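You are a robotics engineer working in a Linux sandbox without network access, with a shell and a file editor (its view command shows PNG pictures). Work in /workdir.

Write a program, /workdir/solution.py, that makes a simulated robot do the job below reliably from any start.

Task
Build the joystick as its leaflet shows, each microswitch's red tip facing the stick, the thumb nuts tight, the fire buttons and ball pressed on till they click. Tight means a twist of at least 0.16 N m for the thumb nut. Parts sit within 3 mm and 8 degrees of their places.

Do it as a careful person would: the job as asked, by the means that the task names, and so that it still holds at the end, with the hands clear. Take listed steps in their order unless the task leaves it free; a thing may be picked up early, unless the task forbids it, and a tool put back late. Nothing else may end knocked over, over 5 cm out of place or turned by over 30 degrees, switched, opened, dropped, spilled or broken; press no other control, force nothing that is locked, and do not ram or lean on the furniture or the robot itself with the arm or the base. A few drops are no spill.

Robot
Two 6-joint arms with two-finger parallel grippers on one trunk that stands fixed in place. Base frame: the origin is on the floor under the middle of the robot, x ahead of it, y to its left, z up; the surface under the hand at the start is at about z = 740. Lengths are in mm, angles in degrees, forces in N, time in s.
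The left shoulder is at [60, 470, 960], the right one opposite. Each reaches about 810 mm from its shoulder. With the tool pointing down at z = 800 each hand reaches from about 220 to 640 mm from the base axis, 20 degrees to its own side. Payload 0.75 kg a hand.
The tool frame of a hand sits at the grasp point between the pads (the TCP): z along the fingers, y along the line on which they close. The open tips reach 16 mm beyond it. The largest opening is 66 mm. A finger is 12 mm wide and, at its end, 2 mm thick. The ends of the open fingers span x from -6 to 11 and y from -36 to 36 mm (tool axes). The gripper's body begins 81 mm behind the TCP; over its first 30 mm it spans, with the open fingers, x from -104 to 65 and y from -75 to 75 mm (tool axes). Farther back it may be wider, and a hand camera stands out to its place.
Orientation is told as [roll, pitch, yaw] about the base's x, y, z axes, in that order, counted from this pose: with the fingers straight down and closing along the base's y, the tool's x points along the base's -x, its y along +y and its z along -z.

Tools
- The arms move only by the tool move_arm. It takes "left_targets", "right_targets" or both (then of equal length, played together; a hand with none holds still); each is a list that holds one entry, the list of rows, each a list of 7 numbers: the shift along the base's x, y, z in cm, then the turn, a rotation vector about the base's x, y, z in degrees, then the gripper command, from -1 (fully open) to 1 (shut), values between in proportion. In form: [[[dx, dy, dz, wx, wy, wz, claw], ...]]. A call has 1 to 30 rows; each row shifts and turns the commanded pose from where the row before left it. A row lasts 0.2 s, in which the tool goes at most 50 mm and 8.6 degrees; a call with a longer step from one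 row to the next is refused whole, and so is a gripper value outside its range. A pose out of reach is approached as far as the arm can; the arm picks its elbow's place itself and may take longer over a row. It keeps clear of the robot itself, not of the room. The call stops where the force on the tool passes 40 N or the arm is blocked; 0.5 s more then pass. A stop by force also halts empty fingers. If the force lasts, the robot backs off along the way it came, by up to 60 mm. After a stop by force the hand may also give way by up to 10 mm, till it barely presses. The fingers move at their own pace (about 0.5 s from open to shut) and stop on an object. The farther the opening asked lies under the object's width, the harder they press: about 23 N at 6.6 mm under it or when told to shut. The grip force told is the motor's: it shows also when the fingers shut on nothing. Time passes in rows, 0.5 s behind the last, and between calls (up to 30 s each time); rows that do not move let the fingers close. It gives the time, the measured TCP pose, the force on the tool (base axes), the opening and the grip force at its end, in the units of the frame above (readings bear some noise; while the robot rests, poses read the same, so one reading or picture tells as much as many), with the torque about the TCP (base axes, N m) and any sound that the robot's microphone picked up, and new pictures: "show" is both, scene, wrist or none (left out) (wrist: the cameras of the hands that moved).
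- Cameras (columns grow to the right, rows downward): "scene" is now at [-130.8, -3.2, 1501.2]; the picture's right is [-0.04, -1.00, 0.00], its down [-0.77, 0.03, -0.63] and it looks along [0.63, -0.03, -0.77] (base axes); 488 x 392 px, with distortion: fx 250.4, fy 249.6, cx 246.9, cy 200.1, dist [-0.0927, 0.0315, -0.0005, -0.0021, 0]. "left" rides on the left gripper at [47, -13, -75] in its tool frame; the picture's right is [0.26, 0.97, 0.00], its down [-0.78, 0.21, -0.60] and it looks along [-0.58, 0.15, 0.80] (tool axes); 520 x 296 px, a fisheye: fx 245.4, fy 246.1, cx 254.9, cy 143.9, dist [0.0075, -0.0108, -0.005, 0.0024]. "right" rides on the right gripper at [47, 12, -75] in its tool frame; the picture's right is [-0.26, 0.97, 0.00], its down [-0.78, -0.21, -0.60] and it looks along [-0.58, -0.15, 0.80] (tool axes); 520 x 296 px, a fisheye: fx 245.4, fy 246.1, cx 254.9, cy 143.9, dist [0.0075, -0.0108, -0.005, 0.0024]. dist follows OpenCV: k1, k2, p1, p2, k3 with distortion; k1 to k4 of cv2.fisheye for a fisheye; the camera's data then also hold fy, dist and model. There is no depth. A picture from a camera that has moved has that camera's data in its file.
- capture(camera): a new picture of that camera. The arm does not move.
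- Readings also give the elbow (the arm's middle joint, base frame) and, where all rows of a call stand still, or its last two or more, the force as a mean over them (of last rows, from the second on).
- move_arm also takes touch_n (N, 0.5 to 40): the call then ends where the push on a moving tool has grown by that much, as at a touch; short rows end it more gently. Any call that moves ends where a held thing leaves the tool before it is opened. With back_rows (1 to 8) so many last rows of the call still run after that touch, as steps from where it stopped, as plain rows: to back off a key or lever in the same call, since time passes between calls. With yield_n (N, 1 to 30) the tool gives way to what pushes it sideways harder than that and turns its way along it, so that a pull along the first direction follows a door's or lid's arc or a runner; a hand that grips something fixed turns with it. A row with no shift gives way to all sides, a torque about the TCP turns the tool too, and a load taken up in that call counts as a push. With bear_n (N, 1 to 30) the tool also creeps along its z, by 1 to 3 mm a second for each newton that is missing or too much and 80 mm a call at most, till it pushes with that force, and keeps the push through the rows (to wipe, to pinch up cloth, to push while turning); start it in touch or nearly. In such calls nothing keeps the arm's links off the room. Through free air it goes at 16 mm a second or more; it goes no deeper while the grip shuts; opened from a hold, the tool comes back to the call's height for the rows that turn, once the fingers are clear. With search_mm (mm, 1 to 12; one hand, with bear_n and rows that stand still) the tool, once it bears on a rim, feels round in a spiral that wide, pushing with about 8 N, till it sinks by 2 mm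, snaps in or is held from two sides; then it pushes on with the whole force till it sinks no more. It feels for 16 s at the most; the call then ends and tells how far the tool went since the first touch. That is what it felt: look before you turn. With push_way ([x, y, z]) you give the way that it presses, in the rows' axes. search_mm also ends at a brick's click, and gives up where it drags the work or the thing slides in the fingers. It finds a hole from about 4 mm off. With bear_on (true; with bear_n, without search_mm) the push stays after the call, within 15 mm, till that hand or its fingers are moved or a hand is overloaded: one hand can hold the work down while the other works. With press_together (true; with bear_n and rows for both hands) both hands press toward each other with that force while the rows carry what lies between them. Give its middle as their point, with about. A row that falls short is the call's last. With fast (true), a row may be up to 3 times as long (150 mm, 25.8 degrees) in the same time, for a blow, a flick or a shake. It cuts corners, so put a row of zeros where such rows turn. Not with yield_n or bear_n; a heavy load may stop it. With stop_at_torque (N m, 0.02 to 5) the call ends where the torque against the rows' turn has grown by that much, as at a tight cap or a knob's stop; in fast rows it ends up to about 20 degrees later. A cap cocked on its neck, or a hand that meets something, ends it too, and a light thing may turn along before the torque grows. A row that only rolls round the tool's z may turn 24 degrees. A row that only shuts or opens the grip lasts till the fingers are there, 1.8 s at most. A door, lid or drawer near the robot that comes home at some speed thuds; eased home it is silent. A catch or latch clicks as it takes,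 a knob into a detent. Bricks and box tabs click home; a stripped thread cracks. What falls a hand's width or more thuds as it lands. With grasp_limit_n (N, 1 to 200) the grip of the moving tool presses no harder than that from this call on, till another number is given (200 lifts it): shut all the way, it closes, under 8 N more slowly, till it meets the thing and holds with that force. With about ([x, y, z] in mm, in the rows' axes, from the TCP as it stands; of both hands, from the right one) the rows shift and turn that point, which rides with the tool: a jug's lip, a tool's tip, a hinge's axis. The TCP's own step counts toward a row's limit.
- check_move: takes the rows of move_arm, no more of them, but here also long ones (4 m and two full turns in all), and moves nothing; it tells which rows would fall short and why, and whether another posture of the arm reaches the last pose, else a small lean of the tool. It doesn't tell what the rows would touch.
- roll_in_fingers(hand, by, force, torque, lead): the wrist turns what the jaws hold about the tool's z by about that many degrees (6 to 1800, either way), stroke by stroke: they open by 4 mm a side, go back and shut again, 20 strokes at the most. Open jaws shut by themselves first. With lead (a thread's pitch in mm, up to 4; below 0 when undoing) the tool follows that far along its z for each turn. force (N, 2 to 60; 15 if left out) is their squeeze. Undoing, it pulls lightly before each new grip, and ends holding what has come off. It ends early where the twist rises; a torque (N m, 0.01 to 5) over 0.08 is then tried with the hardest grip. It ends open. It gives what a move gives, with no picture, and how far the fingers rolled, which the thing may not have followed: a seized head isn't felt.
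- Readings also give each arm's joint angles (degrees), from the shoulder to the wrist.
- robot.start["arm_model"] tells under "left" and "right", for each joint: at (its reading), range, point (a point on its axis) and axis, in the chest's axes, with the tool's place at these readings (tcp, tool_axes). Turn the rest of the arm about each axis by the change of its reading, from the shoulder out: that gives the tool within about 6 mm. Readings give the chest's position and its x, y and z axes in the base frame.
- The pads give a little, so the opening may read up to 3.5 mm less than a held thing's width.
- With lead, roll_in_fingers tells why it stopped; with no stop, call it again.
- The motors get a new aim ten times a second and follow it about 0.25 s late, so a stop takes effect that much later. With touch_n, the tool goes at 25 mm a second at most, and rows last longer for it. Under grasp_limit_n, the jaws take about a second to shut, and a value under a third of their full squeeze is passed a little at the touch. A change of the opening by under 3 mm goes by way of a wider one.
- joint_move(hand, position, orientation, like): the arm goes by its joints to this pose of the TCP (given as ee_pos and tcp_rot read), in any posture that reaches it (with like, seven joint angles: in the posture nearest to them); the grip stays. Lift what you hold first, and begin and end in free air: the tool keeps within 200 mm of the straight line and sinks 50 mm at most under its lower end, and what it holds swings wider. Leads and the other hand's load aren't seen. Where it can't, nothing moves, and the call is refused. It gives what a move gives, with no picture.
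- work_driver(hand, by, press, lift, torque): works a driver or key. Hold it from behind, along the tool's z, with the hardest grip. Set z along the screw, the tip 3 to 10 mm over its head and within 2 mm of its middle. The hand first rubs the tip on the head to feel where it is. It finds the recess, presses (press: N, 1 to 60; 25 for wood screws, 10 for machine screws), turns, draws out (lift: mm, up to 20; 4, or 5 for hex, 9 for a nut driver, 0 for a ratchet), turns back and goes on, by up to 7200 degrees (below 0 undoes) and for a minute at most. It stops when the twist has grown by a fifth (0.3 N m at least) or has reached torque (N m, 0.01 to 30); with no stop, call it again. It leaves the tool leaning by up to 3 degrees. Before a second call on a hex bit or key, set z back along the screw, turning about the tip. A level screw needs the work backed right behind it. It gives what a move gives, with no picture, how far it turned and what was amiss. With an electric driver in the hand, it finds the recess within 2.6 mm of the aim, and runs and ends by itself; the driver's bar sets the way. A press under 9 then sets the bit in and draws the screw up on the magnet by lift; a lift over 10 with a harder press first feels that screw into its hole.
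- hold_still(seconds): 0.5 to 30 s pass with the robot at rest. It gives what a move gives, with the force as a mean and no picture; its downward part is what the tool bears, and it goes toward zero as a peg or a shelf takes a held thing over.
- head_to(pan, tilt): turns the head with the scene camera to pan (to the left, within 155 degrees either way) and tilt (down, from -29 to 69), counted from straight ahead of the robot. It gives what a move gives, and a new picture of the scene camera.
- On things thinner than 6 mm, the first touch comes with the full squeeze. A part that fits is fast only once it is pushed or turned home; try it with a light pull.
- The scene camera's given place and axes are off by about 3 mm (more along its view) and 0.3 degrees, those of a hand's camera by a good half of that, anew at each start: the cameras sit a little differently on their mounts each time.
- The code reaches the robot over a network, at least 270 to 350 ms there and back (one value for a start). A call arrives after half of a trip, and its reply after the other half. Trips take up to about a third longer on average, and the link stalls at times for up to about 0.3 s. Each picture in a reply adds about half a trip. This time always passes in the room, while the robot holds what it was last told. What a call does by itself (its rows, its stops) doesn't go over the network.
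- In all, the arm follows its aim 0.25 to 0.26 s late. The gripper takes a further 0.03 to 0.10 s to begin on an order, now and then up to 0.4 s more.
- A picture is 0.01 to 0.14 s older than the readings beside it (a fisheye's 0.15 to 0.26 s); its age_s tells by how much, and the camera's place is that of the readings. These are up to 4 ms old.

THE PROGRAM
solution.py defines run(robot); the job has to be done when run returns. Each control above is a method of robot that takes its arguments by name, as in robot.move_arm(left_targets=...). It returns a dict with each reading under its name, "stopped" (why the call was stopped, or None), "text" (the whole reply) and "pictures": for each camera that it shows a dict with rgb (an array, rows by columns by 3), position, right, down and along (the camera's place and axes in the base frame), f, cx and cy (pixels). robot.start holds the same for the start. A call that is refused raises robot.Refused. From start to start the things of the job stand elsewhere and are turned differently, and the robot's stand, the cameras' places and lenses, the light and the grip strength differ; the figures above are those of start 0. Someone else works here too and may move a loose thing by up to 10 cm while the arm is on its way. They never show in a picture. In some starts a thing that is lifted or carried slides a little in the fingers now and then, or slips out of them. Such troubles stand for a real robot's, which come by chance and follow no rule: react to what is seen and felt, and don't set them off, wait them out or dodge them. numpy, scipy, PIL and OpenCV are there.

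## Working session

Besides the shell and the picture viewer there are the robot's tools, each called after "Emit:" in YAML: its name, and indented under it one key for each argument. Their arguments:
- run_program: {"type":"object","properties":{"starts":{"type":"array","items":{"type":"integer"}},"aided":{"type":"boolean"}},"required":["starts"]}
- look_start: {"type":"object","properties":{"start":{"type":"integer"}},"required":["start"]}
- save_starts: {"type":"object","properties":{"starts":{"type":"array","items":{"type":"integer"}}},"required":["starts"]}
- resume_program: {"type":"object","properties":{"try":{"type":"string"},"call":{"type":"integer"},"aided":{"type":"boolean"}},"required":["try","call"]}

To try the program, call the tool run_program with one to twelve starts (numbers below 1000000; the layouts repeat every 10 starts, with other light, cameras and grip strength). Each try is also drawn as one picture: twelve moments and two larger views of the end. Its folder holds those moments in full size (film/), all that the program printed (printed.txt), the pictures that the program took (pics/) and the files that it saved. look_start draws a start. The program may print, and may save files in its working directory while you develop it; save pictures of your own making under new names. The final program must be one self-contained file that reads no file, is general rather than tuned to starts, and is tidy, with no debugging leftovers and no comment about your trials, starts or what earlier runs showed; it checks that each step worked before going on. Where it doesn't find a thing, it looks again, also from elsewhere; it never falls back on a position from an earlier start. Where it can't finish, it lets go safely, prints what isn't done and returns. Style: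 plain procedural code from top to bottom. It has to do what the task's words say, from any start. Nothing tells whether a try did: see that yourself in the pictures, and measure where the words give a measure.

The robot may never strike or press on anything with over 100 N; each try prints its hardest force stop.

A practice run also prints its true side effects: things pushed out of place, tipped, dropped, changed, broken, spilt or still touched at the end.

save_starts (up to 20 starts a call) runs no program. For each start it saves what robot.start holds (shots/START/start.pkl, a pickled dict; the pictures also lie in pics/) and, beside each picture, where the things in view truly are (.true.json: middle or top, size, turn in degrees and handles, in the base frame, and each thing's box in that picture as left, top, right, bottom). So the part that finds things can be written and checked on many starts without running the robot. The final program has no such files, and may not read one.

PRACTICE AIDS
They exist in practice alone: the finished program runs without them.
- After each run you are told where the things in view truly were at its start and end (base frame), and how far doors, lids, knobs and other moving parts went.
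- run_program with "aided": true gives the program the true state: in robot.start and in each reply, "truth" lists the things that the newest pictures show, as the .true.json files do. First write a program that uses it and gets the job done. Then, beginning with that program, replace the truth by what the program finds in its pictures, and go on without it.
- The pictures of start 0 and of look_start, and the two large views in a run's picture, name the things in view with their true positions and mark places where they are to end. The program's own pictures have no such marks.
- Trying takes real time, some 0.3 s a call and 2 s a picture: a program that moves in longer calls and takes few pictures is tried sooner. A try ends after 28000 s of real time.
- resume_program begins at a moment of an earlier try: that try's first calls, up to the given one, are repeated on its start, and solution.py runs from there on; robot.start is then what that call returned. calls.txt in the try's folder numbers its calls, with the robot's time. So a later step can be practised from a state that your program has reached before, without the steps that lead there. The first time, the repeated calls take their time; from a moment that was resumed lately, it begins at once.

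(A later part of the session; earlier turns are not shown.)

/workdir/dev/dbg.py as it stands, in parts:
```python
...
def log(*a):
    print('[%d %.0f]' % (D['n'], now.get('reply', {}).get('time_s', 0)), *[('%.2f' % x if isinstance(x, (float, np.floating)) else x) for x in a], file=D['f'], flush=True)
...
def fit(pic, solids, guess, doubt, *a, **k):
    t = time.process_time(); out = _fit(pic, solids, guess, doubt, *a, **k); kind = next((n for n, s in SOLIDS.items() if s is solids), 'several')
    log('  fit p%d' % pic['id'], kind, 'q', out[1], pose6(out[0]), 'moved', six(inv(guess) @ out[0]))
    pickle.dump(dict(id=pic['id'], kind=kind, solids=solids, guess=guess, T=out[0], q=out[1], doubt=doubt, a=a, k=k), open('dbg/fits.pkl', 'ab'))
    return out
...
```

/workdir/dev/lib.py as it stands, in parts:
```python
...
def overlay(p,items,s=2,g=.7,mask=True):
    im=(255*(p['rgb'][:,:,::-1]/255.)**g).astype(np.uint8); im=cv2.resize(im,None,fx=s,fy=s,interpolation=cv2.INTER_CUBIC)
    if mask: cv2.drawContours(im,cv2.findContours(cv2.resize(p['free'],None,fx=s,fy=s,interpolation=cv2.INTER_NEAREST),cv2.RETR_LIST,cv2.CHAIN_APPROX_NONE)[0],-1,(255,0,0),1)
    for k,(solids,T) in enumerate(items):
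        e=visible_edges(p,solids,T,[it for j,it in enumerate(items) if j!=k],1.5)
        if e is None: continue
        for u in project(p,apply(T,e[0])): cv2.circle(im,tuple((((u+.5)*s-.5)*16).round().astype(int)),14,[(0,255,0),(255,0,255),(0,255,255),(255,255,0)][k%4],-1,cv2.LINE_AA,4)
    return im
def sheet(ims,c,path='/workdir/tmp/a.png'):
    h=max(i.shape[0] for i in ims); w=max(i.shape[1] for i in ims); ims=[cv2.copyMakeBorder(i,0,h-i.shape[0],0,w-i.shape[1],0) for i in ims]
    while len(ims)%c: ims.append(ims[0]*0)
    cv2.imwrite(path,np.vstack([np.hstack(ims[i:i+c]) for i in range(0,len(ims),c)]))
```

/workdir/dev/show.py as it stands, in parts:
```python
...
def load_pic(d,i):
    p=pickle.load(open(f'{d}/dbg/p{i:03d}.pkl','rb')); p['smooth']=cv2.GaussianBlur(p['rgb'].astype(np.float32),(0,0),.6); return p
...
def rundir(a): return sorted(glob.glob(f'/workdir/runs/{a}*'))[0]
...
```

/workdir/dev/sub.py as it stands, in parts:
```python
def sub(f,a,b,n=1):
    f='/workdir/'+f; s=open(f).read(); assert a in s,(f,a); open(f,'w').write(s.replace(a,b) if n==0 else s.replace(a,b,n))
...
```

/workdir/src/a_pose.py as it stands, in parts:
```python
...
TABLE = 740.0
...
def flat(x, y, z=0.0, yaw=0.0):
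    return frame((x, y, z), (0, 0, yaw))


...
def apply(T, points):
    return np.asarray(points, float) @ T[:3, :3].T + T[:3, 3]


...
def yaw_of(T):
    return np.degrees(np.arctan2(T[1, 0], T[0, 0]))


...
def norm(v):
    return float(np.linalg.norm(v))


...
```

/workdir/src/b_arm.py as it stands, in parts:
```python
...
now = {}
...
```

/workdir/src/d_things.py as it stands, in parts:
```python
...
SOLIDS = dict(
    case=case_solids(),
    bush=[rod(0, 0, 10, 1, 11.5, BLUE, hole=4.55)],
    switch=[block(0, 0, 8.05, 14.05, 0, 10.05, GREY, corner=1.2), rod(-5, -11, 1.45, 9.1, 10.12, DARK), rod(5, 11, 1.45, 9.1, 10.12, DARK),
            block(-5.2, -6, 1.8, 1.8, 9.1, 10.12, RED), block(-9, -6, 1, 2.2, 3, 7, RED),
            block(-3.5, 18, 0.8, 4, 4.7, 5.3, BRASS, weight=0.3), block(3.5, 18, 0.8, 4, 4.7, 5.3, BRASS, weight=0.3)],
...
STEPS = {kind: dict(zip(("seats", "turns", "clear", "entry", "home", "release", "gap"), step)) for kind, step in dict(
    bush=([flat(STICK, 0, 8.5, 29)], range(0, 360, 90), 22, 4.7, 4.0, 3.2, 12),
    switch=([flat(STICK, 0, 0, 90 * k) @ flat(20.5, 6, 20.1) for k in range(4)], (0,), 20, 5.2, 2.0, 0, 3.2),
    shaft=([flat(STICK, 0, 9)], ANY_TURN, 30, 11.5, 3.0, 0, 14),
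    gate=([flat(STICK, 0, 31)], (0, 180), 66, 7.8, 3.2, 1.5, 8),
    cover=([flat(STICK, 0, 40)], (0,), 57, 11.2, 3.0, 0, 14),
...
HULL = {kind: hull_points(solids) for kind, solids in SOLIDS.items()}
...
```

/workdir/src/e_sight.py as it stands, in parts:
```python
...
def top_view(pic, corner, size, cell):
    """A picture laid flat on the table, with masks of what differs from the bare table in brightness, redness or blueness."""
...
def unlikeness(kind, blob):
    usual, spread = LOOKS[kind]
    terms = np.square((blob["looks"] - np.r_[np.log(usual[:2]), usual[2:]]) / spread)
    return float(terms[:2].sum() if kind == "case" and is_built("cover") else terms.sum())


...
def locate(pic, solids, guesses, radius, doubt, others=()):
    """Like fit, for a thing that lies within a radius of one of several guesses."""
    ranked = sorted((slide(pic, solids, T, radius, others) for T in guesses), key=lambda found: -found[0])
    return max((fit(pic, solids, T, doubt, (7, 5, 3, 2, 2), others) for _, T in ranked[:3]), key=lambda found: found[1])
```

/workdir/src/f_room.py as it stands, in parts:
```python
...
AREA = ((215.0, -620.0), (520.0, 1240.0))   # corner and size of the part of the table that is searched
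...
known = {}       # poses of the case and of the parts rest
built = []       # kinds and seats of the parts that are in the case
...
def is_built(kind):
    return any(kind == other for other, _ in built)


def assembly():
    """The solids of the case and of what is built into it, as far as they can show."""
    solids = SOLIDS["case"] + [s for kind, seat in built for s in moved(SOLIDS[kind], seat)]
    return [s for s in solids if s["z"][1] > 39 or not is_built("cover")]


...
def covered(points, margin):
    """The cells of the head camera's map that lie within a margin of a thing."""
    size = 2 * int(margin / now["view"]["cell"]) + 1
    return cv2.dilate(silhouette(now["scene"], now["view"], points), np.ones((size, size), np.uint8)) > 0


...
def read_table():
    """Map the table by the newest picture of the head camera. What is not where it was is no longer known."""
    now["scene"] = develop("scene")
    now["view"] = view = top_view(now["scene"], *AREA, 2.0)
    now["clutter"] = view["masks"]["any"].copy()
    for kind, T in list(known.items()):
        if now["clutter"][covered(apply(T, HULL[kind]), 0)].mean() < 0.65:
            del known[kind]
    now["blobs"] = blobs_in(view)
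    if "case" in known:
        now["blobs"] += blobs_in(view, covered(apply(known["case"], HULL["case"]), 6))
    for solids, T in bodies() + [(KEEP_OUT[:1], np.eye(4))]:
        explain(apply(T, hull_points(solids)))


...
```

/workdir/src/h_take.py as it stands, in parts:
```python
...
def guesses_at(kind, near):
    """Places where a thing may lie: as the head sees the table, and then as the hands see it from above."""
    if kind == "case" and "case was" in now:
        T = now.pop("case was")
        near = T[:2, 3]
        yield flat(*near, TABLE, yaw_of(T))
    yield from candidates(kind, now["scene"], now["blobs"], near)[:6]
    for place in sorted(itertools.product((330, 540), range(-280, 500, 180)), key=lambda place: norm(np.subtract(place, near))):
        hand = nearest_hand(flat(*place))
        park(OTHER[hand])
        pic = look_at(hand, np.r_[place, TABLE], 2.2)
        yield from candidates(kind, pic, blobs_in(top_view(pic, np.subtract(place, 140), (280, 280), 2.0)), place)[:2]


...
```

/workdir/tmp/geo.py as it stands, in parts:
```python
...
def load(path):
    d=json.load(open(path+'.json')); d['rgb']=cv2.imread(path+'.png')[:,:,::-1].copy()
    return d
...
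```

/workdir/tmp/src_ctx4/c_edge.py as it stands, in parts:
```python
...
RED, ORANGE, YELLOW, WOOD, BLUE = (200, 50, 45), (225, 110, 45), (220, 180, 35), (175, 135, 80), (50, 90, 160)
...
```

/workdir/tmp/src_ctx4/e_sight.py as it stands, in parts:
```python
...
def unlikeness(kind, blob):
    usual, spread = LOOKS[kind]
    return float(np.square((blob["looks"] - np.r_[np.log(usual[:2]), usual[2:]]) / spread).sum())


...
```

```bash
cd /workdir/dev; cat lib.py | head -40; python3 - <<'P'
import pickle,glob
for f in sorted(glob.glob('/workdir/runs/036_start8/dbg/p*.pkl')):
    p=pickle.load(open(f,'rb'))
    if p['camera']=='scene': print(f,p['n'],[(t['name'],t['centre'],t['yaw']) for t in p['truth'] if 'case' in t['name']])
P
```

```text
import glob,pickle,json,sys
for f in sorted(glob.glob('/workdir/src/[a-z]_*.py')): exec(compile(open(f).read(),f,'exec'))
np.set_printoptions(suppress=True,linewidth=220,precision=2)
class Fake: pass
def load_start(s):
    Fake.start=pickle.load(open(f'/workdir/shots/{s}/start.pkl','rb')); now.update(robot=Fake,reply=Fake.start)
    for h in HANDS: set_up_arm(h)
def truth(s): return json.load(open(f'/workdir/shots/{s}/pics/000_scene.true.json'))['things']
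def overlay(p,items,s=2,g=.7,mask=True):
    im=(255*(p['rgb'][:,:,::-1]/255.)**g).astype(np.uint8); im=cv2.resize(im,None,fx=s,fy=s,interpolation=cv2.INTER_CUBIC)
    if mask: cv2.drawContours(im,cv2.findContours(cv2.resize(p['free'],None,fx=s,fy=s,interpolation=cv2.INTER_NEAREST),cv2.RETR_LIST,cv2.CHAIN_APPROX_NONE)[0],-1,(255,0,0),1)
    for k,(solids,T) in enumerate(items):
        e=visible_edges(p,solids,T,[it for j,it in enumerate(items) if j!=k],1.5)
        if e is None: continue
        for u in project(p,apply(T,e[0])): cv2.circle(im,tuple((((u+.5)*s-.5)*16).round().astype(int)),14,[(0,255,0),(255,0,255),(0,255,255),(255,255,0)][k%4],-1,cv2.LINE_AA,4)
    return im
def sheet(ims,c,path='/workdir/tmp/a.png'):
    h=max(i.shape[0] for i in ims); w=max(i.shape[1] for i in ims); ims=[cv2.copyMakeBorder(i,0,h-i.shape[0],0,w-i.shape[1],0) for i in ims]
    while len(ims)%c: ims.append(ims[0]*0)
    cv2.imwrite(path,np.vstack([np.hstack(ims[i:i+c]) for i in range(0,len(ims),c)]))
/workdir/runs/036_start8/dbg/p001.pkl 737 [('joystick case', [269.0, -55.0, 765.0], -91.0), ('keypad case', [522.0, -610.0, 749.0], -90.0)]
/workdir/runs/036_start8/dbg/p007.pkl 750 [('joystick case', [269.0, -55.0, 765.0], -91.0), ('keypad case', [522.0, -610.0, 749.0], -90.0)]
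/workdir/runs/036_start8/dbg/p010.pkl 767 [('joystick case', [269.0, -55.0, 765.0], -91.0), ('keypad case', [522.0, -610.0, 749.0], -90.0)]
/workdir/runs/036_start8/dbg/p027.pkl 925 [('joystick case', [271.0, -76.0, 765.0], -98.0), ('keypad case', [522.0, -610.0, 749.0], -90.0)]
/workdir/runs/036_start8/dbg/p033.pkl 938 [('joystick case', [271.0, -76.0, 765.0], -98.0), ('keypad case', [522.0, -610.0, 749.0], -90.0)]
/workdir/runs/036_start8/dbg/p036.pkl 958 [('joystick case', [271.0, -76.0, 765.0], -99.0), ('keypad case', [522.0, -610.0, 749.0], -90.0)]
/workdir/runs/036_start8/dbg/p046.pkl 1053 [('joystick case', [271.0, -76.0, 765.0], -98.0), ('keypad case', [522.0, -610.0, 749.0], -90.0)]
/workdir/runs/036_start8/dbg/p052.pkl 1128 [('joystick case', [272.0, -75.0, 765.0], -98.0), ('keypad case', [522.0, -610.0, 749.0], -90.0)]
/workdir/runs/036_start8/dbg/p058.pkl 1198 [('joystick case', [272.0, -76.0, 765.0], -98.0), ('keypad case', [522.0, -610.0, 749.0], -90.0)]
/workdir/runs/036_start8/dbg/p064.pkl 1261 [('joystick case', [272.0, -75.0, 765.0], -98.0), ('keypad case', [522.0, -610.0, 749.0], -90.0)]
/workdir/runs/036_start8/dbg/p070.pkl 1326 [('joystick case', [272.0, -75.0, 765.0], -98.0), ('keypad case', [522.0, -610.0, 749.0], -90.0)]
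/workdir/runs/036_start8/dbg/p076.pkl 1397 [('joystick case', [272.0, -75.0, 765.0], -98.0), ('keypad case', [522.0, -610.0, 749.0], -90.0)]
/workdir/runs/036_start8/dbg/p082.pkl 1463 [('joystick case', [272.0, -74.0, 765.0], -98.0), ('keypad case', [522.0, -610.0, 749.0], -90.0)]
```

View /workdir/start0/pics/000_scene.png

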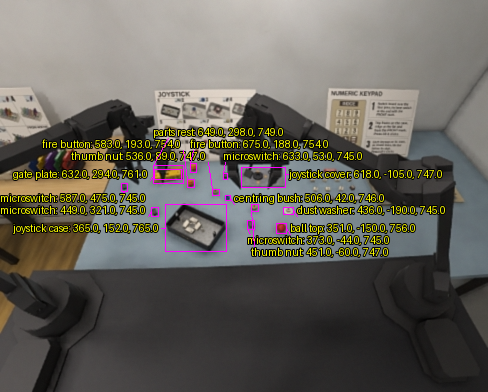

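```bash
cd /workdir/dev; cat > t7.py <<'P'
from show import *
import time
d=rundir('036')
ims=[]
for i,extra in ((1,1),(27,2),(82,2)):
    p=load_pic(d,i); t=[t for t in p['truth'] if 'joystick case' in t['name']][0]
    built[:]=[(k,STEPS[k]['seats'][0]) for k in ('bush','shaft','gate','cover')]+[('nut',s) for s in STEPS['nut']['seats'][:extra]]
    for dx,dy,dyaw in ((60,-70,20),(0,90,-30),(-20,30,5)):
        was=flat(t['centre'][0]+dx,t['centre'][1]+dy,TABLE,t['yaw']+dyaw); t0=time.time()
        T,q,_=locate(p,assembly(),[was@flat(0,0,0,y) for y in range(-42,43,7)],130,(8,8,.5,.3,.3,8))
        print(i,q,T[:3,3],yaw_of(T),t['centre'],t['yaw'],time.time()-t0)
    ims.append(overlay(p,[(assembly(),T)],4,mask=False)[600:1200,700:1400])
sheet(ims,3)
P
python3 t7.py
```

```text
1 0.5333935447069449 [272.05 -53.86 739.84] -89.7404749503423 [269.0, -55.0, 765.0] -91.0 1.5413761138916016
1 0.5324428388078148 [272.09 -53.92 739.84] -89.764283391862 [269.0, -55.0, 765.0] -91.0 1.5967423915863037
1 0.5329025514325082 [272.01 -53.89 739.84] -89.81271422755805 [269.0, -55.0, 765.0] -91.0 1.5934183597564697
27 0.6304254404813064 [272.45 -74.85 740.  ] -97.40574974595049 [271.0, -76.0, 765.0] -98.0 1.6166229248046875
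27 0.6299483648881239 [272.44 -74.89 739.99] -97.36424774522618 [271.0, -76.0, 765.0] -98.0 1.691051959991455
27 0.6282271944922547 [272.43 -74.87 739.99] -97.3351825385988 [271.0, -76.0, 765.0] -98.0 1.5369322299957275
82 0.698494623655914 [273.96 -73.57 739.88] -97.63032799947386 [272.0, -74.0, 765.0] -98.0 1.8786165714263916
82 0.6963979416809606 [273.97 -73.57 739.89] -97.60472518707977 [272.0, -74.0, 765.0] -98.0 1.5720791816711426
82 0.6987124463519313 [273.99 -73.55 739.88] -97.61292692819461 [272.0, -74.0, 765.0] -98.0 1.6289374828338623
```

```bash
cd /workdir/dev; cat > t7.py <<'P'
from show import *
import time
for run in ('036','028'):
  d=rundir(run)
  for f in sorted(glob.glob(d+'/dbg/p*.pkl')):
    p=pickle.load(open(f,'rb'))
    if p['camera']!='scene' or not p['bodies']: continue
    p['smooth']=cv2.GaussianBlur(p['rgb'].astype(np.float32),(0,0),.6)
    now['scene']=p; now['view']=v=top_view(p,*AREA,2.0)
    T=p['bodies'][0][1]; cov=v['masks']['any'][covered(apply(T,HULL['case']),0)].mean()
    built[:]=[(k,STEPS[k]['seats'][0]) for k in ('bush','shaft','gate','cover')] if run=='036' else []
    out=[]
    for s in ((0,0),(10,0),(0,20),(40,30)):
        G=flat(*s)@T; M,q,_=fit(p,assembly(),G,(3,3,.5,.3,.3,2),(3,2,2)); out.append('%.2f %.1f'%(q,norm((M-G)[:2,3])))
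    r=[b for b in p['bodies'] if len(b[0])==4 and b[0][0]['colour']==WOOD]
    if r:
      for s in ((0,0),(10,0),(0,20),(40,30)):
        G=flat(*s)@r[0][1]; M,q,_=fit(p,SOLIDS['rest'],G,(3,3,.5,.3,.3,2),(3,2,2)); out.append('r %.2f %.1f'%(q,norm((M-G)[:2,3])))
    print(run,f[-8:],'%.2f'%cov,out)
P
python3 t7.py | head -40
```

```text
036 p001.pkl 0.48 ['0.19 9.9', '0.22 7.0', '0.16 0.9', '0.13 1.2', 'r 0.97 8.4', 'r 0.98 16.6', 'r 0.98 14.8', 'r 0.27 7.4']
036 p007.pkl 0.93 ['0.49 7.4', '0.53 7.5', '0.47 6.8', '0.12 5.0', 'r 0.97 8.4', 'r 0.98 16.7', 'r 0.98 14.9', 'r 0.28 7.5']
036 p010.pkl 0.94 ['0.51 7.3', '0.54 7.4', '0.49 6.9', '0.15 10.1', 'r 0.97 8.5', 'r 0.98 16.7', 'r 0.98 15.0', 'r 0.28 7.5']
036 p027.pkl 0.48 ['0.19 10.8', '0.22 7.0', '0.17 0.6', '0.13 1.1', 'r 0.97 8.5', 'r 0.97 16.9', 'r 0.97 14.8', 'r 0.27 7.5']
036 p033.pkl 0.94 ['0.55 6.7', '0.55 8.1', '0.46 6.1', '0.28 4.5', 'r 0.98 8.4', 'r 0.98 16.7', 'r 0.97 15.0', 'r 0.28 7.4']
036 p036.pkl 0.95 ['0.55 6.8', '0.55 7.1', '0.45 7.1', '0.30 5.0', 'r 0.98 8.4', 'r 0.97 16.8', 'r 0.98 15.0', 'r 0.28 7.7']
036 p046.pkl 0.95 ['0.60 6.7', '0.59 6.9', '0.49 7.2', '0.15 5.7', 'r 0.97 8.5', 'r 0.98 16.8', 'r 0.98 15.0', 'r 0.28 7.6']
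036 p052.pkl 0.95 ['0.61 6.8', '0.60 7.1', '0.54 7.4', '0.15 5.8', 'r 0.98 8.5', 'r 0.97 16.8', 'r 0.97 14.9', 'r 0.27 7.4']
036 p058.pkl 0.95 ['0.61 6.5', '0.61 7.3', '0.51 7.1', '0.14 5.7', 'r 0.98 8.4', 'r 0.97 16.7', 'r 0.98 15.0', 'r 0.27 7.3']
036 p064.pkl 0.95 ['0.60 6.5', '0.60 7.0', '0.53 6.9', '0.15 5.7', 'r 0.97 8.4', 'r 0.97 16.8', 'r 0.98 14.8', 'r 0.28 7.4']
036 p070.pkl 0.95 ['0.58 6.4', '0.58 7.2', '0.54 6.8', '0.15 5.7', 'r 0.98 8.4', 'r 0.98 16.7', 'r 0.98 14.9', 'r 0.27 7.7']
036 p076.pkl 0.94 ['0.58 6.7', '0.59 8.3', '0.52 6.3', '0.16 7.0', 'r 0.97 8.5', 'r 0.98 16.7', 'r 0.98 15.0', 'r 0.30 7.4']
036 p082.pkl 0.96 ['0.63 6.3', '0.63 7.0', '0.52 7.2', '0.16 5.3', 'r 0.97 8.4', 'r 0.97 16.8', 'r 0.98 14.9', 'r 0.27 7.6']
028 p025.pkl 0.92 ['0.85 6.4', '0.81 13.2', '0.57 0.7', '0.22 3.3', 'r 0.83 14.8', 'r 0.28 15.5', 'r 0.84 11.5', 'r 0.26 9.5']
028 p026.pkl 0.92 ['0.85 6.4', '0.82 13.2', '0.57 0.9', '0.21 3.6', 'r 0.84 14.9', 'r 0.28 15.7', 'r 0.84 11.8', 'r 0.26 9.7']
028 p029.pkl 0.92 ['0.85 6.4', '0.80 13.1', '0.58 0.8', '0.22 4.3', 'r 0.84 14.8', 'r 0.29 15.3', 'r 0.84 12.0', 'r 0.26 9.6']
028 p035.pkl 0.92 ['0.85 6.2', '0.55 11.1', '0.57 0.8', '0.23 4.4', 'r 0.84 14.8', 'r 0.29 15.6', 'r 0.85 11.9', 'r 0.26 9.8']
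```

```bash
cd /workdir/dev; python3 - <<'P'
from sub import *
sub('src/e_sight.py','''    terms = np.square((blob["looks"] - np.r_[np.log(usual[:2]), usual[2:]]) / spread)
    return float(terms[:2].sum() if kind == "case" and is_built("cover") else terms.sum())''','''    return float(np.square((blob["looks"] - np.r_[np.log(usual[:2]), usual[2:]]) / spread).sum())''')
sub('src/h_take.py','''        T = now.pop("case was")
        near = T[:2, 3]
        yield flat(*near, TABLE, yaw_of(T))
''','''        near = now["case was"][:2, 3]
        turned = [flat(*near, TABLE, yaw_of(now["case was"]) + turn) for turn in range(-49, 50, 7)]
        T = locate(now["scene"], assembly(), turned, 130, (8, 8, 0.5, 0.3, 0.3, 8))[0]
        yield flat(*T[:2, 3], TABLE, yaw_of(T))
''')
sub('src/f_room.py','''            del known[kind]
''','''            now[kind + " was"] = known.pop(kind)
''')
P
cd ..; sed -i 's/^_wrap(.take., lambda p: log(.TAKE., _plan(p)), lambda r, p: /_wrap("take", lambda p, **k: log("TAKE", _plan(p)), lambda r, p, **k: /' dev/dbg.py; grep -n '_wrap("take"' dev/dbg.py; ./build.sh dev/dbg.py dev/x2.py; python3 -c "import solution"
```

```text
47:_wrap("take", lambda p, **k: log("TAKE", _plan(p)), lambda r, p, **k: log(' taken, width', opening(p['hand']), 'force', now['reply'][p['hand']+'_contact_force']))
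```

Emit:
run_program:
  starts: [0,1,2,3,4,5,6,7,8,9]
  aided: true

```text
start 0: the program ran to its end; ended at 559 s after 183 calls; force stops 1, the hardest at 40 N; side effects: none; picture: runs/037_start0/film.png
truly, at the start (base frame, mm): joystick case middle [365.0, 152.0, 765.0], turned -120.0 degrees; centring bush middle [506.0, 42.0, 746.0], turned 173.0 degrees; microswitch middle [373.0, -44.0, 745.0], turned 110.0 degrees; microswitch middle [449.0, 321.0, 745.0], turned -61.0 degrees; microswitch middle [587.0, 475.0, 745.0], turned -64.0 degrees; microswitch middle [633.0, 53.0, 745.0], turned -82.0 degrees; stick shaft middle [671.0, 302.0, 788.0], turned -79.0 degrees; gate plate middle [632.0, 294.0, 761.0], turned -79.0 degrees; joystick cover middle [618.0, -105.0, 747.0], turned -92.0 degrees; dust washer middle [436.0, -190.0, 745.0], turned -69.0 degrees; thumb nut middle [536.0, 89.0, 747.0], turned 77.0 degrees; fire button middle [675.0, 188.0, 754.0], turned -32.0 degrees; thumb nut middle [451.0, -60.0, 747.0], turned 41.0 degrees; fire button middle [583.0, 193.0, 754.0], turned 83.0 degrees; ball top middle [351.0, -150.0, 756.0], turned 14.0 degrees; parts rest middle [649.0, 298.0, 749.0], turned -79.0 degrees
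truly, at the end (base frame, mm): joystick case middle [534.0, 112.0, 777.0], turned 85.0 degrees; centring bush middle [532.0, 93.0, 768.0], turned -108.0 degrees; microswitch middle [373.0, -44.0, 745.0], turned 110.0 degrees; microswitch middle [449.0, 321.0, 745.0], turned -61.0 degrees; microswitch middle [587.0, 475.0, 745.0], turned -64.0 degrees; microswitch middle [633.0, 53.0, 745.0], turned -82.0 degrees; stick shaft middle [671.0, 302.0, 788.0], turned -79.0 degrees; gate plate middle [632.0, 294.0, 761.0], turned -79.0 degrees; joystick cover middle [618.0, -105.0, 747.0], turned -92.0 degrees; dust washer middle [436.0, -190.0, 745.0], turned -69.0 degrees; fire button middle [675.0, 188.0, 754.0], turned -32.0 degrees; thumb nut middle [451.0, -60.0, 747.0], turned 41.0 degrees; fire button middle [472.0, 252.0, 754.0], turned 79.0 degrees; ball top middle [351.0, -150.0, 756.0], turned 14.0 degrees; four keycap middle [481.0, -480.0, 746.0], turned -85.0 degrees; five keycap middle [483.0, -427.0, 746.0], turned -65.0 degrees
Trying again, as the case is not where it was.
Trying again, as no case is to be seen.
Trying again, as the case is not where it was.
Stopped, as the case is not where it was. Not done: bush, switch, shaft, gate, cover, nut, button, washer, ball.

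start 1: the program ran to its end; ended at 813 s after 275 calls; force stops 2, the hardest at 40 N; side effects: none; picture: runs/037_start1/film.png
truly, at the start (base frame, mm): joystick case middle [567.0, -64.0, 765.0], turned -91.0 degrees; centring bush middle [639.0, 96.0, 746.0], turned 145.0 degrees; microswitch middle [463.0, 126.0, 745.0], turned 128.0 degrees; microswitch middle [377.0, 292.0, 745.0], turned 54.0 degrees; microswitch middle [593.0, 326.0, 745.0], turned -151.0 degrees; microswitch middle [492.0, 202.0, 745.0], turned -105.0 degrees; stick shaft middle [683.0, 220.0, 788.0], turned -91.0 degrees; gate plate middle [643.0, 221.0, 761.0], turned -91.0 degrees; joystick cover middle [627.0, -324.0, 747.0], turned 83.0 degrees; dust washer middle [378.0, -208.0, 745.0], turned -57.0 degrees; thumb nut middle [444.0, -160.0, 747.0], turned 15.0 degrees; fire button middle [389.0, 77.0, 754.0], turned 179.0 degrees; thumb nut middle [461.0, -252.0, 747.0], turned -122.0 degrees; fire button middle [461.0, -44.0, 754.0], turned 121.0 degrees; ball top middle [298.0, -218.0, 756.0], turned 115.0 degrees; parts rest middle [661.0, 220.0, 749.0], turned -91.0 degrees
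truly, at the end (base frame, mm): joystick case middle [463.0, 100.0, 780.0], turned 148.0 degrees; centring bush middle [476.0, 89.0, 768.0], turned -1.0 degrees; microswitch middle [377.0, 292.0, 745.0], turned 54.0 degrees; microswitch middle [593.0, 326.0, 745.0], turned -151.0 degrees; microswitch middle [492.0, 202.0, 745.0], turned -105.0 degrees; stick shaft middle [683.0, 220.0, 788.0], turned -91.0 degrees; gate plate middle [643.0, 221.0, 761.0], turned -91.0 degrees; joystick cover middle [627.0, -324.0, 747.0], turned 83.0 degrees; dust washer middle [378.0, -208.0, 745.0], turned -57.0 degrees; thumb nut middle [288.0, 134.0, 747.0], turned -175.0 degrees; fire button middle [390.0, 79.0, 756.0], turned 177.0 degrees; thumb nut middle [381.0, -297.0, 747.0], turned -2.0 degrees; fire button middle [262.0, -300.0, 755.0], turned -72.0 degrees; ball top middle [298.0, -218.0, 756.0], turned 115.0 degrees; eight keycap middle [481.0, -468.0, 746.0], turned -105.0 degrees; plus keycap middle [484.0, -522.0, 746.0], turned -68.0 degrees
Trying again, as the case is not where it was.
Trying again, as no case is to be seen.
Trying again, as no case is to be seen.
Stopped, as the case is not where it was. Not done: bush, switch, shaft, gate, cover, nut, button, washer, ball.

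start 2: the program ran to its end; ended at 1932 s after 798 calls; force stops 1, the hardest at 40 N; side effects: none; picture: runs/037_start2/film.png
truly, at the start (base frame, mm): joystick case middle [560.0, 75.0, 765.0], turned 23.0 degrees; centring bush middle [422.0, 282.0, 746.0], turned 36.0 degrees; microswitch middle [461.0, 333.0, 745.0], turned -172.0 degrees; microswitch middle [387.0, 92.0, 745.0], turned -117.0 degrees; microswitch middle [352.0, 242.0, 745.0], turned 157.0 degrees; microswitch middle [407.0, 156.0, 745.0], turned -99.0 degrees; stick shaft middle [648.0, 252.0, 788.0], turned -83.0 degrees; gate plate middle [609.0, 248.0, 761.0], turned -83.0 degrees; joystick cover middle [627.0, -195.0, 747.0], turned -87.0 degrees; dust washer middle [392.0, -240.0, 745.0], turned -163.0 degrees; thumb nut middle [519.0, -49.0, 747.0], turned -155.0 degrees; fire button middle [478.0, -317.0, 754.0], turned 27.0 degrees; thumb nut middle [475.0, -145.0, 747.0], turned -168.0 degrees; fire button middle [474.0, -257.0, 754.0], turned 26.0 degrees; ball top middle [356.0, -8.0, 756.0], turned 53.0 degrees; eight keycap middle [480.0, -418.0, 746.0], turned -105.0 degrees
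truly, at the end (base frame, mm): joystick case middle [262.0, -49.0, 765.0], turned -90.0 degrees; joystick cover middle [262.0, -49.0, 787.0], turned -90.0 degrees; dust washer middle [263.0, -32.0, 799.0], turned 27.0 degrees; thumb nut middle [262.0, -128.0, 791.0], turned 140.0 degrees; fire button middle [289.0, -93.0, 781.0], turned -106.0 degrees; thumb nut middle [262.0, 30.0, 791.0], turned -47.0 degrees; fire button middle [235.0, -93.0, 781.0], turned -129.0 degrees; ball top middle [262.0, -32.0, 832.0], turned -171.0 degrees; plus keycap middle [483.0, -472.0, 746.0], turned -68.0 degrees; five keycap middle [483.0, -527.0, 746.0], turned -65.0 degrees; eight keycap middle [480.0, -418.0, 746.0], turned -105.0 degrees; four keycap middle [481.0, -580.0, 746.0], turned -85.0 degrees; one keycap middle [534.0, -469.0, 746.0], turned -96.0 degrees; three keycap middle [534.0, -527.0, 746.0], turned -112.0 degrees; seven keycap middle [535.0, -418.0, 746.0], turned -114.0 degrees; equals keycap middle [539.0, -577.0, 746.0], turned -77.0 degrees
Trying again, as the nut is not where it was.
The joystick is built.

start 3: the program ran to its end; ended at 2305 s after 955 calls; force stops 0; side effects: none; picture: runs/037_start3/film.png
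truly, at the start (base frame, mm): joystick case middle [364.0, -24.0, 765.0], turned 123.0 degrees; centring bush middle [587.0, 78.0, 746.0], turned 170.0 degrees; microswitch middle [702.0, 300.0, 745.0], turned 24.0 degrees; microswitch middle [377.0, 155.0, 745.0], turned 82.0 degrees; microswitch middle [401.0, 231.0, 745.0], turned -179.0 degrees; microswitch middle [475.0, 304.0, 745.0], turned 56.0 degrees; stick shaft middle [536.0, 191.0, 788.0], turned -65.0 degrees; gate plate middle [500.0, 174.0, 761.0], turned -65.0 degrees; joystick cover middle [653.0, -160.0, 747.0], turned -88.0 degrees; dust washer middle [519.0, 36.0, 745.0], turned 33.0 degrees; thumb nut middle [578.0, -335.0, 747.0], turned 5.0 degrees; fire button middle [447.0, -415.0, 754.0], turned -102.0 degrees; thumb nut middle [666.0, -326.0, 747.0], turned 146.0 degrees; fire button middle [516.0, -48.0, 754.0], turned 130.0 degrees; ball top middle [362.0, -205.0, 756.0], turned -72.0 degrees; parts rest middle [516.0, 181.0, 749.0], turned -65.0 degrees
truly, at the end (base frame, mm): joystick case middle [280.0, -51.0, 765.0], turned -96.0 degrees; stick shaft middle [283.0, -33.0, 788.0], turned 158.0 degrees; joystick cover middle [280.0, -51.0, 787.0], turned -96.0 degrees; dust washer middle [283.0, -33.0, 799.0], turned 12.0 degrees; thumb nut middle [271.0, -130.0, 791.0], turned 12.0 degrees; fire button middle [302.0, -97.0, 781.0], turned 128.0 degrees; thumb nut middle [289.0, 27.0, 791.0], turned -44.0 degrees; fire button middle [248.0, -91.0, 781.0], turned -72.0 degrees; ball top middle [282.0, -33.0, 832.0], turned 100.0 degrees; eight keycap middle [480.0, -468.0, 746.0], turned -105.0 degrees; plus keycap middle [483.0, -522.0, 746.0], turned -68.0 degrees; five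 keycap middle [483.0, -577.0, 746.0], turned -65.0 degrees; four keycap middle [481.0, -630.0, 746.0], turned -85.0 degrees; seven keycap middle [535.0, -468.0, 746.0], turned -114.0 degrees; one keycap middle [534.0, -519.0, 746.0], turned -96.0 degrees; three keycap middle [534.0, -577.0, 746.0], turned -112.0 degrees
Trying again, as the switch has slid in the fingers.
Trying again, as the shaft does not go in.
Trying again, as the washer has slid in the fingers.
The joystick is built.

start 4: the program ran to its end; ended at 238 s after 91 calls; force stops 6, the hardest at 40 N; side effects: js case is still touched; picture: runs/037_start4/film.png
truly, at the start (base frame, mm): joystick case middle [549.0, -72.0, 765.0], turned -112.0 degrees; centring bush middle [334.0, 83.0, 746.0], turned -176.0 degrees; microswitch middle [427.0, 150.0, 745.0], turned 68.0 degrees; microswitch middle [403.0, 2.0, 745.0], turned 9.0 degrees; microswitch middle [507.0, 259.0, 745.0], turned 102.0 degrees; stick shaft middle [572.0, 149.0, 788.0], turned -69.0 degrees; gate plate middle [535.0, 135.0, 761.0], turned -69.0 degrees; joystick cover middle [607.0, -359.0, 747.0], turned 79.0 degrees; dust washer middle [677.0, -187.0, 745.0], turned -141.0 degrees; thumb nut middle [408.0, -408.0, 747.0], turned 142.0 degrees; fire button middle [493.0, -294.0, 754.0], turned 4.0 degrees; thumb nut middle [431.0, 67.0, 747.0], turned 138.0 degrees; fire button middle [519.0, -214.0, 754.0], turned 140.0 degrees; ball top middle [416.0, -87.0, 756.0], turned -75.0 degrees; memory card middle [700.0, 558.0, 788.0], turned -90.0 degrees; card holder middle [700.0, 595.0, 752.0], turned -90.0 degrees
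truly, at the end (base frame, mm): joystick case middle [473.0, -137.0, 859.0], turned -117.0 degrees; centring bush middle [334.0, 83.0, 746.0], turned -176.0 degrees; microswitch middle [427.0, 150.0, 745.0], turned 68.0 degrees; microswitch middle [403.0, 2.0, 745.0], turned 9.0 degrees; microswitch middle [507.0, 259.0, 745.0], turned 102.0 degrees; microswitch middle [641.0, 162.0, 745.0], turned 9.0 degrees; stick shaft middle [572.0, 149.0, 788.0], turned -69.0 degrees; gate plate middle [535.0, 135.0, 761.0], turned -69.0 degrees; joystick cover middle [607.0, -359.0, 747.0], turned 79.0 degrees; dust washer middle [677.0, -187.0, 745.0], turned -141.0 degrees; thumb nut middle [408.0, -408.0, 747.0], turned 142.0 degrees; fire button middle [493.0, -294.0, 754.0], turned 4.0 degrees; thumb nut middle [431.0, 67.0, 747.0], turned 138.0 degrees; fire button middle [459.0, -239.0, 754.0], turned 137.0 degrees; ball top middle [330.0, -257.0, 756.0], turned 104.0 degrees; joystick leaflet middle [826.0, -70.0, 873.0], turned -90.0 degrees
Trying again, as the button is not where it was.
Trying again, as the right arm was stopped on its way.
Trying again, as the right arm was stopped on its way.
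Stopped, as the right arm was stopped on its way. Not done: bush, switch, shaft, gate, cover, nut, button, washer, ball.
The right hand is not clear: the right arm was stopped on its way.

start 5: the program ran to its end; ended at 1945 s after 800 calls; force stops 0; side effects: none; picture: runs/037_start5/film.png
truly, at the start (base frame, mm): joystick case middle [475.0, 161.0, 765.0], turned 92.0 degrees; centring bush middle [356.0, 251.0, 746.0], turned -17.0 degrees; microswitch middle [441.0, 431.0, 745.0], turned -75.0 degrees; microswitch middle [361.0, 62.0, 745.0], turned 153.0 degrees; microswitch middle [457.0, 309.0, 745.0], turned 46.0 degrees; microswitch middle [615.0, 162.0, 745.0], turned -38.0 degrees; stick shaft middle [651.0, 290.0, 788.0], turned -108.0 degrees; gate plate middle [613.0, 302.0, 761.0], turned -108.0 degrees; joystick cover middle [599.0, -120.0, 747.0], turned -86.0 degrees; dust washer middle [337.0, -181.0, 745.0], turned 148.0 degrees; thumb nut middle [478.0, -10.0, 747.0], turned 134.0 degrees; fire button middle [578.0, 84.0, 754.0], turned 176.0 degrees; thumb nut middle [390.0, -12.0, 747.0], turned -96.0 degrees; fire button middle [585.0, 24.0, 754.0], turned -156.0 degrees; ball top middle [319.0, -51.0, 756.0], turned -117.0 degrees; parts rest middle [630.0, 297.0, 749.0], turned -108.0 degrees
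truly, at the end (base frame, mm): joystick case middle [254.0, -60.0, 765.0], turned -83.0 degrees; joystick cover middle [254.0, -59.0, 787.0], turned -83.0 degrees; dust washer middle [252.0, -42.0, 799.0], turned 70.0 degrees; thumb nut middle [264.0, -138.0, 791.0], turned 162.0 degrees; fire button middle [286.0, -100.0, 781.0], turned 169.0 degrees; thumb nut middle [245.0, 19.0, 791.0], turned 153.0 degrees; fire button middle [232.0, -106.0, 781.0], turned -1.0 degrees; ball top middle [252.0, -42.0, 832.0], turned -6.0 degrees; five keycap middle [483.0, -477.0, 746.0], turned -65.0 degrees; four keycap middle [481.0, -530.0, 746.0], turned -85.0 degrees; plus keycap middle [483.0, -422.0, 746.0], turned -68.0 degrees; eight keycap middle [480.0, -368.0, 746.0], turned -105.0 degrees; three keycap middle [534.0, -477.0, 746.0], turned -112.0 degrees; equals keycap middle [539.0, -527.0, 746.0], turned -77.0 degrees; one keycap middle [534.0, -419.0, 746.0], turned -96.0 degrees; keypad case middle [522.0, -660.0, 749.0], turned -90.0 degrees
The joystick is built.

start 6: the program ran to its end; ended at 1946 s after 776 calls; force stops 0; side effects: none; picture: runs/037_start6/film.png
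truly, at the start (base frame, mm): joystick case middle [608.0, -92.0, 765.0], turned 28.0 degrees; centring bush middle [438.0, -89.0, 746.0], turned 87.0 degrees; microswitch middle [561.0, 100.0, 745.0], turned -73.0 degrees; microswitch middle [428.0, 270.0, 745.0], turned -77.0 degrees; microswitch middle [512.0, 156.0, 745.0], turned -124.0 degrees; microswitch middle [367.0, -30.0, 745.0], turned 55.0 degrees; stick shaft middle [667.0, 123.0, 788.0], turned -93.0 degrees; gate plate middle [627.0, 125.0, 761.0], turned -93.0 degrees; joystick cover middle [620.0, -360.0, 747.0], turned 106.0 degrees; dust washer middle [406.0, -277.0, 745.0], turned -160.0 degrees; thumb nut middle [499.0, -315.0, 747.0], turned -80.0 degrees; fire button middle [404.0, -147.0, 754.0], turned 120.0 degrees; thumb nut middle [314.0, -347.0, 747.0], turned -160.0 degrees; fire button middle [495.0, -446.0, 754.0], turned 13.0 degrees; ball top middle [454.0, 34.0, 756.0], turned 158.0 degrees; parts rest middle [645.0, 124.0, 749.0], turned -93.0 degrees
truly, at the end (base frame, mm): joystick case middle [259.0, -53.0, 765.0], turned -95.0 degrees; joystick cover middle [259.0, -53.0, 787.0], turned -95.0 degrees; dust washer middle [261.0, -36.0, 799.0], turned -44.0 degrees; thumb nut middle [252.0, -132.0, 791.0], turned -73.0 degrees; fire button middle [228.0, -94.0, 781.0], turned -84.0 degrees; thumb nut middle [266.0, 25.0, 791.0], turned -41.0 degrees; fire button middle [282.0, -99.0, 781.0], turned -127.0 degrees; ball top middle [260.0, -36.0, 832.0], turned -130.0 degrees; eight keycap middle [480.0, -518.0, 746.0], turned -105.0 degrees; plus keycap middle [483.0, -572.0, 746.0], turned -68.0 degrees; five keycap middle [483.0, -627.0, 746.0], turned -65.0 degrees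; seven keycap middle [535.0, -518.0, 746.0], turned -114.0 degrees; one keycap middle [534.0, -569.0, 746.0], turned -96.0 degrees; three keycap middle [534.0, -627.0, 746.0], turned -112.0 degrees; two keycap middle [591.0, -517.0, 746.0], turned -93.0 degrees; equals keycap middle [539.0, -677.0, 746.0], turned -77.0 degrees
Trying again, as the button is not where it was.
Trying again, as the cover has slipped out of the fingers.
The joystick is built.

start 7: the program ran to its end; ended at 183 s after 67 calls; force stops 10, the hardest at 40 N; side effects: js case is still touched; picture: runs/037_start7/film.png
truly, at the start (base frame, mm): joystick case middle [577.0, 145.0, 765.0], turned 173.0 degrees; centring bush middle [339.0, 157.0, 746.0], turned -175.0 degrees; microswitch middle [487.0, 415.0, 745.0], turned -98.0 degrees; microswitch middle [474.0, 262.0, 745.0], turned 101.0 degrees; microswitch middle [415.0, 303.0, 745.0], turned 86.0 degrees; microswitch middle [340.0, 358.0, 745.0], turned -131.0 degrees; stick shaft middle [657.0, 336.0, 788.0], turned -93.0 degrees; gate plate middle [617.0, 337.0, 761.0], turned -93.0 degrees; joystick cover middle [622.0, -100.0, 747.0], turned -88.0 degrees; dust washer middle [466.0, -83.0, 745.0], turned 61.0 degrees; thumb nut middle [567.0, 26.0, 747.0], turned -58.0 degrees; fire button middle [354.0, -220.0, 754.0], turned 50.0 degrees; thumb nut middle [495.0, -237.0, 747.0], turned 53.0 degrees; fire button middle [512.0, 41.0, 754.0], turned 50.0 degrees; ball top middle [415.0, -146.0, 756.0], turned -162.0 degrees; eight keycap middle [480.0, -318.0, 746.0], turned -105.0 degrees
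truly, at the end (base frame, mm): joystick case middle [513.0, 194.0, 840.0], turned -178.0 degrees; centring bush middle [339.0, 157.0, 746.0], turned -175.0 degrees; microswitch middle [487.0, 415.0, 745.0], turned -98.0 degrees; microswitch middle [415.0, 303.0, 745.0], turned 86.0 degrees; microswitch middle [340.0, 358.0, 745.0], turned -131.0 degrees; gate plate middle [617.0, 337.0, 761.0], turned -93.0 degrees; joystick cover middle [622.0, -100.0, 747.0], turned -88.0 degrees; dust washer middle [466.0, -83.0, 745.0], turned 61.0 degrees; thumb nut middle [567.0, 26.0, 747.0], turned -58.0 degrees; fire button middle [354.0, -220.0, 754.0], turned 50.0 degrees; thumb nut middle [495.0, -237.0, 747.0], turned 53.0 degrees; fire button middle [512.0, 41.0, 754.0], turned 50.0 degrees; ball top middle [415.0, -146.0, 756.0], turned -162.0 degrees; parts rest middle [635.0, 337.0, 749.0], turned -93.0 degrees; four keycap middle [481.0, -480.0, 746.0], turned -85.0 degrees; joystick leaflet middle [803.0, 134.0, 873.0], turned -90.0 degrees
Trying again, as the left arm was stopped on its way.
Trying again, as the left arm was stopped on its way.
Trying again, as the left arm was stopped on its way.
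Stopped, as the left arm was stopped on its way. Not done: bush, switch, shaft, gate, cover, nut, button, washer, ball.
The left hand is not clear: the left arm was stopped on its way.

start 8: the program ran to its end; ended at 1993 s after 792 calls; force stops 0; side effects: none; picture: runs/037_start8/film.png
truly, at the start (base frame, mm): joystick case middle [430.0, 142.0, 765.0], turned 15.0 degrees; centring bush middle [591.0, 205.0, 746.0], turned 50.0 degrees; microswitch middle [646.0, 222.0, 745.0], turned 170.0 degrees; microswitch middle [487.0, 357.0, 745.0], turned -160.0 degrees; microswitch middle [407.0, 321.0, 745.0], turned -109.0 degrees; microswitch middle [419.0, 514.0, 745.0], turned -97.0 degrees; stick shaft middle [640.0, 346.0, 788.0], turned -56.0 degrees; gate plate middle [607.0, 324.0, 761.0], turned -56.0 degrees; joystick cover middle [593.0, -184.0, 747.0], turned -92.0 degrees; dust washer middle [449.0, -224.0, 745.0], turned -133.0 degrees; thumb nut middle [538.0, -27.0, 747.0], turned -54.0 degrees; fire button middle [403.0, -129.0, 754.0], turned 141.0 degrees; thumb nut middle [582.0, 107.0, 747.0], turned -131.0 degrees; fire button middle [375.0, 26.0, 754.0], turned 135.0 degrees; ball top middle [469.0, -141.0, 756.0], turned -98.0 degrees; eight keycap middle [480.0, -318.0, 746.0], turned -105.0 degrees
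truly, at the end (base frame, mm): joystick case middle [266.0, -46.0, 765.0], turned -75.0 degrees; stick shaft middle [262.0, -28.0, 788.0], turned 164.0 degrees; gate plate middle [261.0, -28.0, 774.0], turned -75.0 degrees; joystick cover middle [266.0, -45.0, 787.0], turned -75.0 degrees; dust washer middle [373.0, -294.0, 745.0], turned 28.0 degrees; thumb nut middle [245.0, 31.0, 791.0], turned -137.0 degrees; fire button middle [303.0, -81.0, 781.0], turned -26.0 degrees; thumb nut middle [286.0, -122.0, 791.0], turned 172.0 degrees; fire button middle [251.0, -94.0, 781.0], turned -46.0 degrees; ball top middle [469.0, -141.0, 756.0], turned -98.0 degrees; four keycap middle [481.0, -480.0, 746.0], turned -85.0 degrees; equals keycap middle [539.0, -477.0, 746.0], turned -77.0 degrees; keypad case middle [522.0, -610.0, 749.0], turned -90.0 degrees; nine keycap middle [588.0, -478.0, 746.0], turned -71.0 degrees; switch board middle [518.0, -755.0, 746.0], turned -86.0 degrees; enter keycap middle [640.0, -408.0, 746.0], turned -92.0 degrees
Trying again, as the washer has slid in the fingers.
Trying again, as the washer has slid in the fingers.
Trying again, as the washer has slid in the fingers.
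Stopped, as the washer has slid in the fingers. Not done: washer, ball.

start 9: the program ran to its end; ended at 2182 s after 899 calls; force stops 0; side effects: none; picture: runs/037_start9/film.png
truly, at the start (base frame, mm): joystick case middle [582.0, 62.0, 765.0], turned 179.0 degrees; centring bush middle [490.0, -101.0, 746.0], turned 121.0 degrees; microswitch middle [579.0, 400.0, 745.0], turned 115.0 degrees; microswitch middle [410.0, 271.0, 745.0], turned 172.0 degrees; microswitch middle [439.0, 380.0, 745.0], turned -98.0 degrees; microswitch middle [360.0, 101.0, 745.0], turned 71.0 degrees; stick shaft middle [583.0, 220.0, 788.0], turned -80.0 degrees; gate plate middle [544.0, 213.0, 761.0], turned -80.0 degrees; joystick cover middle [604.0, -254.0, 747.0], turned -95.0 degrees; dust washer middle [497.0, -284.0, 745.0], turned 177.0 degrees; thumb nut middle [297.0, -46.0, 747.0], turned -29.0 degrees; fire button middle [474.0, -171.0, 754.0], turned 67.0 degrees; thumb nut middle [391.0, -287.0, 747.0], turned 106.0 degrees; fire button middle [655.0, -53.0, 754.0], turned 93.0 degrees; ball top middle [432.0, -47.0, 756.0], turned 38.0 degrees; eight keycap middle [480.0, -418.0, 746.0], turned -105.0 degrees
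truly, at the end (base frame, mm): joystick case middle [277.0, -44.0, 765.0], turned -98.0 degrees; stick shaft middle [281.0, -25.0, 788.0], turned 142.0 degrees; gate plate middle [280.0, -26.0, 774.0], turned 82.0 degrees; joystick cover middle [277.0, -44.0, 787.0], turned -99.0 degrees; dust washer middle [281.0, -26.0, 799.0], turned -120.0 degrees; thumb nut middle [289.0, 35.0, 791.0], turned 146.0 degrees; fire button middle [244.0, -84.0, 781.0], turned -121.0 degrees; thumb nut middle [266.0, -122.0, 791.0], turned 7.0 degrees; fire button middle [297.0, -92.0, 781.0], turned 178.0 degrees; ball top middle [281.0, -25.0, 832.0], turned -166.0 degrees; plus keycap middle [483.0, -472.0, 746.0], turned -68.0 degrees; five keycap middle [483.0, -527.0, 746.0], turned -65.0 degrees; eight keycap middle [480.0, -418.0, 746.0], turned -105.0 degrees; four keycap middle [481.0, -580.0, 746.0], turned -85.0 degrees; one keycap middle [534.0, -469.0, 746.0], turned -96.0 degrees; three keycap middle [534.0, -527.0, 746.0], turned -112.0 degrees
Trying again, as the switch is not where it was.
Trying again, as the switch has slid in the fingers.
Trying again, as the switch has slid in the fingers.
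Trying again, as the washer has slid in the fingers.
Trying again, as the washer has slid in the fingers.
Trying again, as the washer has slid in the fingers.
The joystick is built.
```

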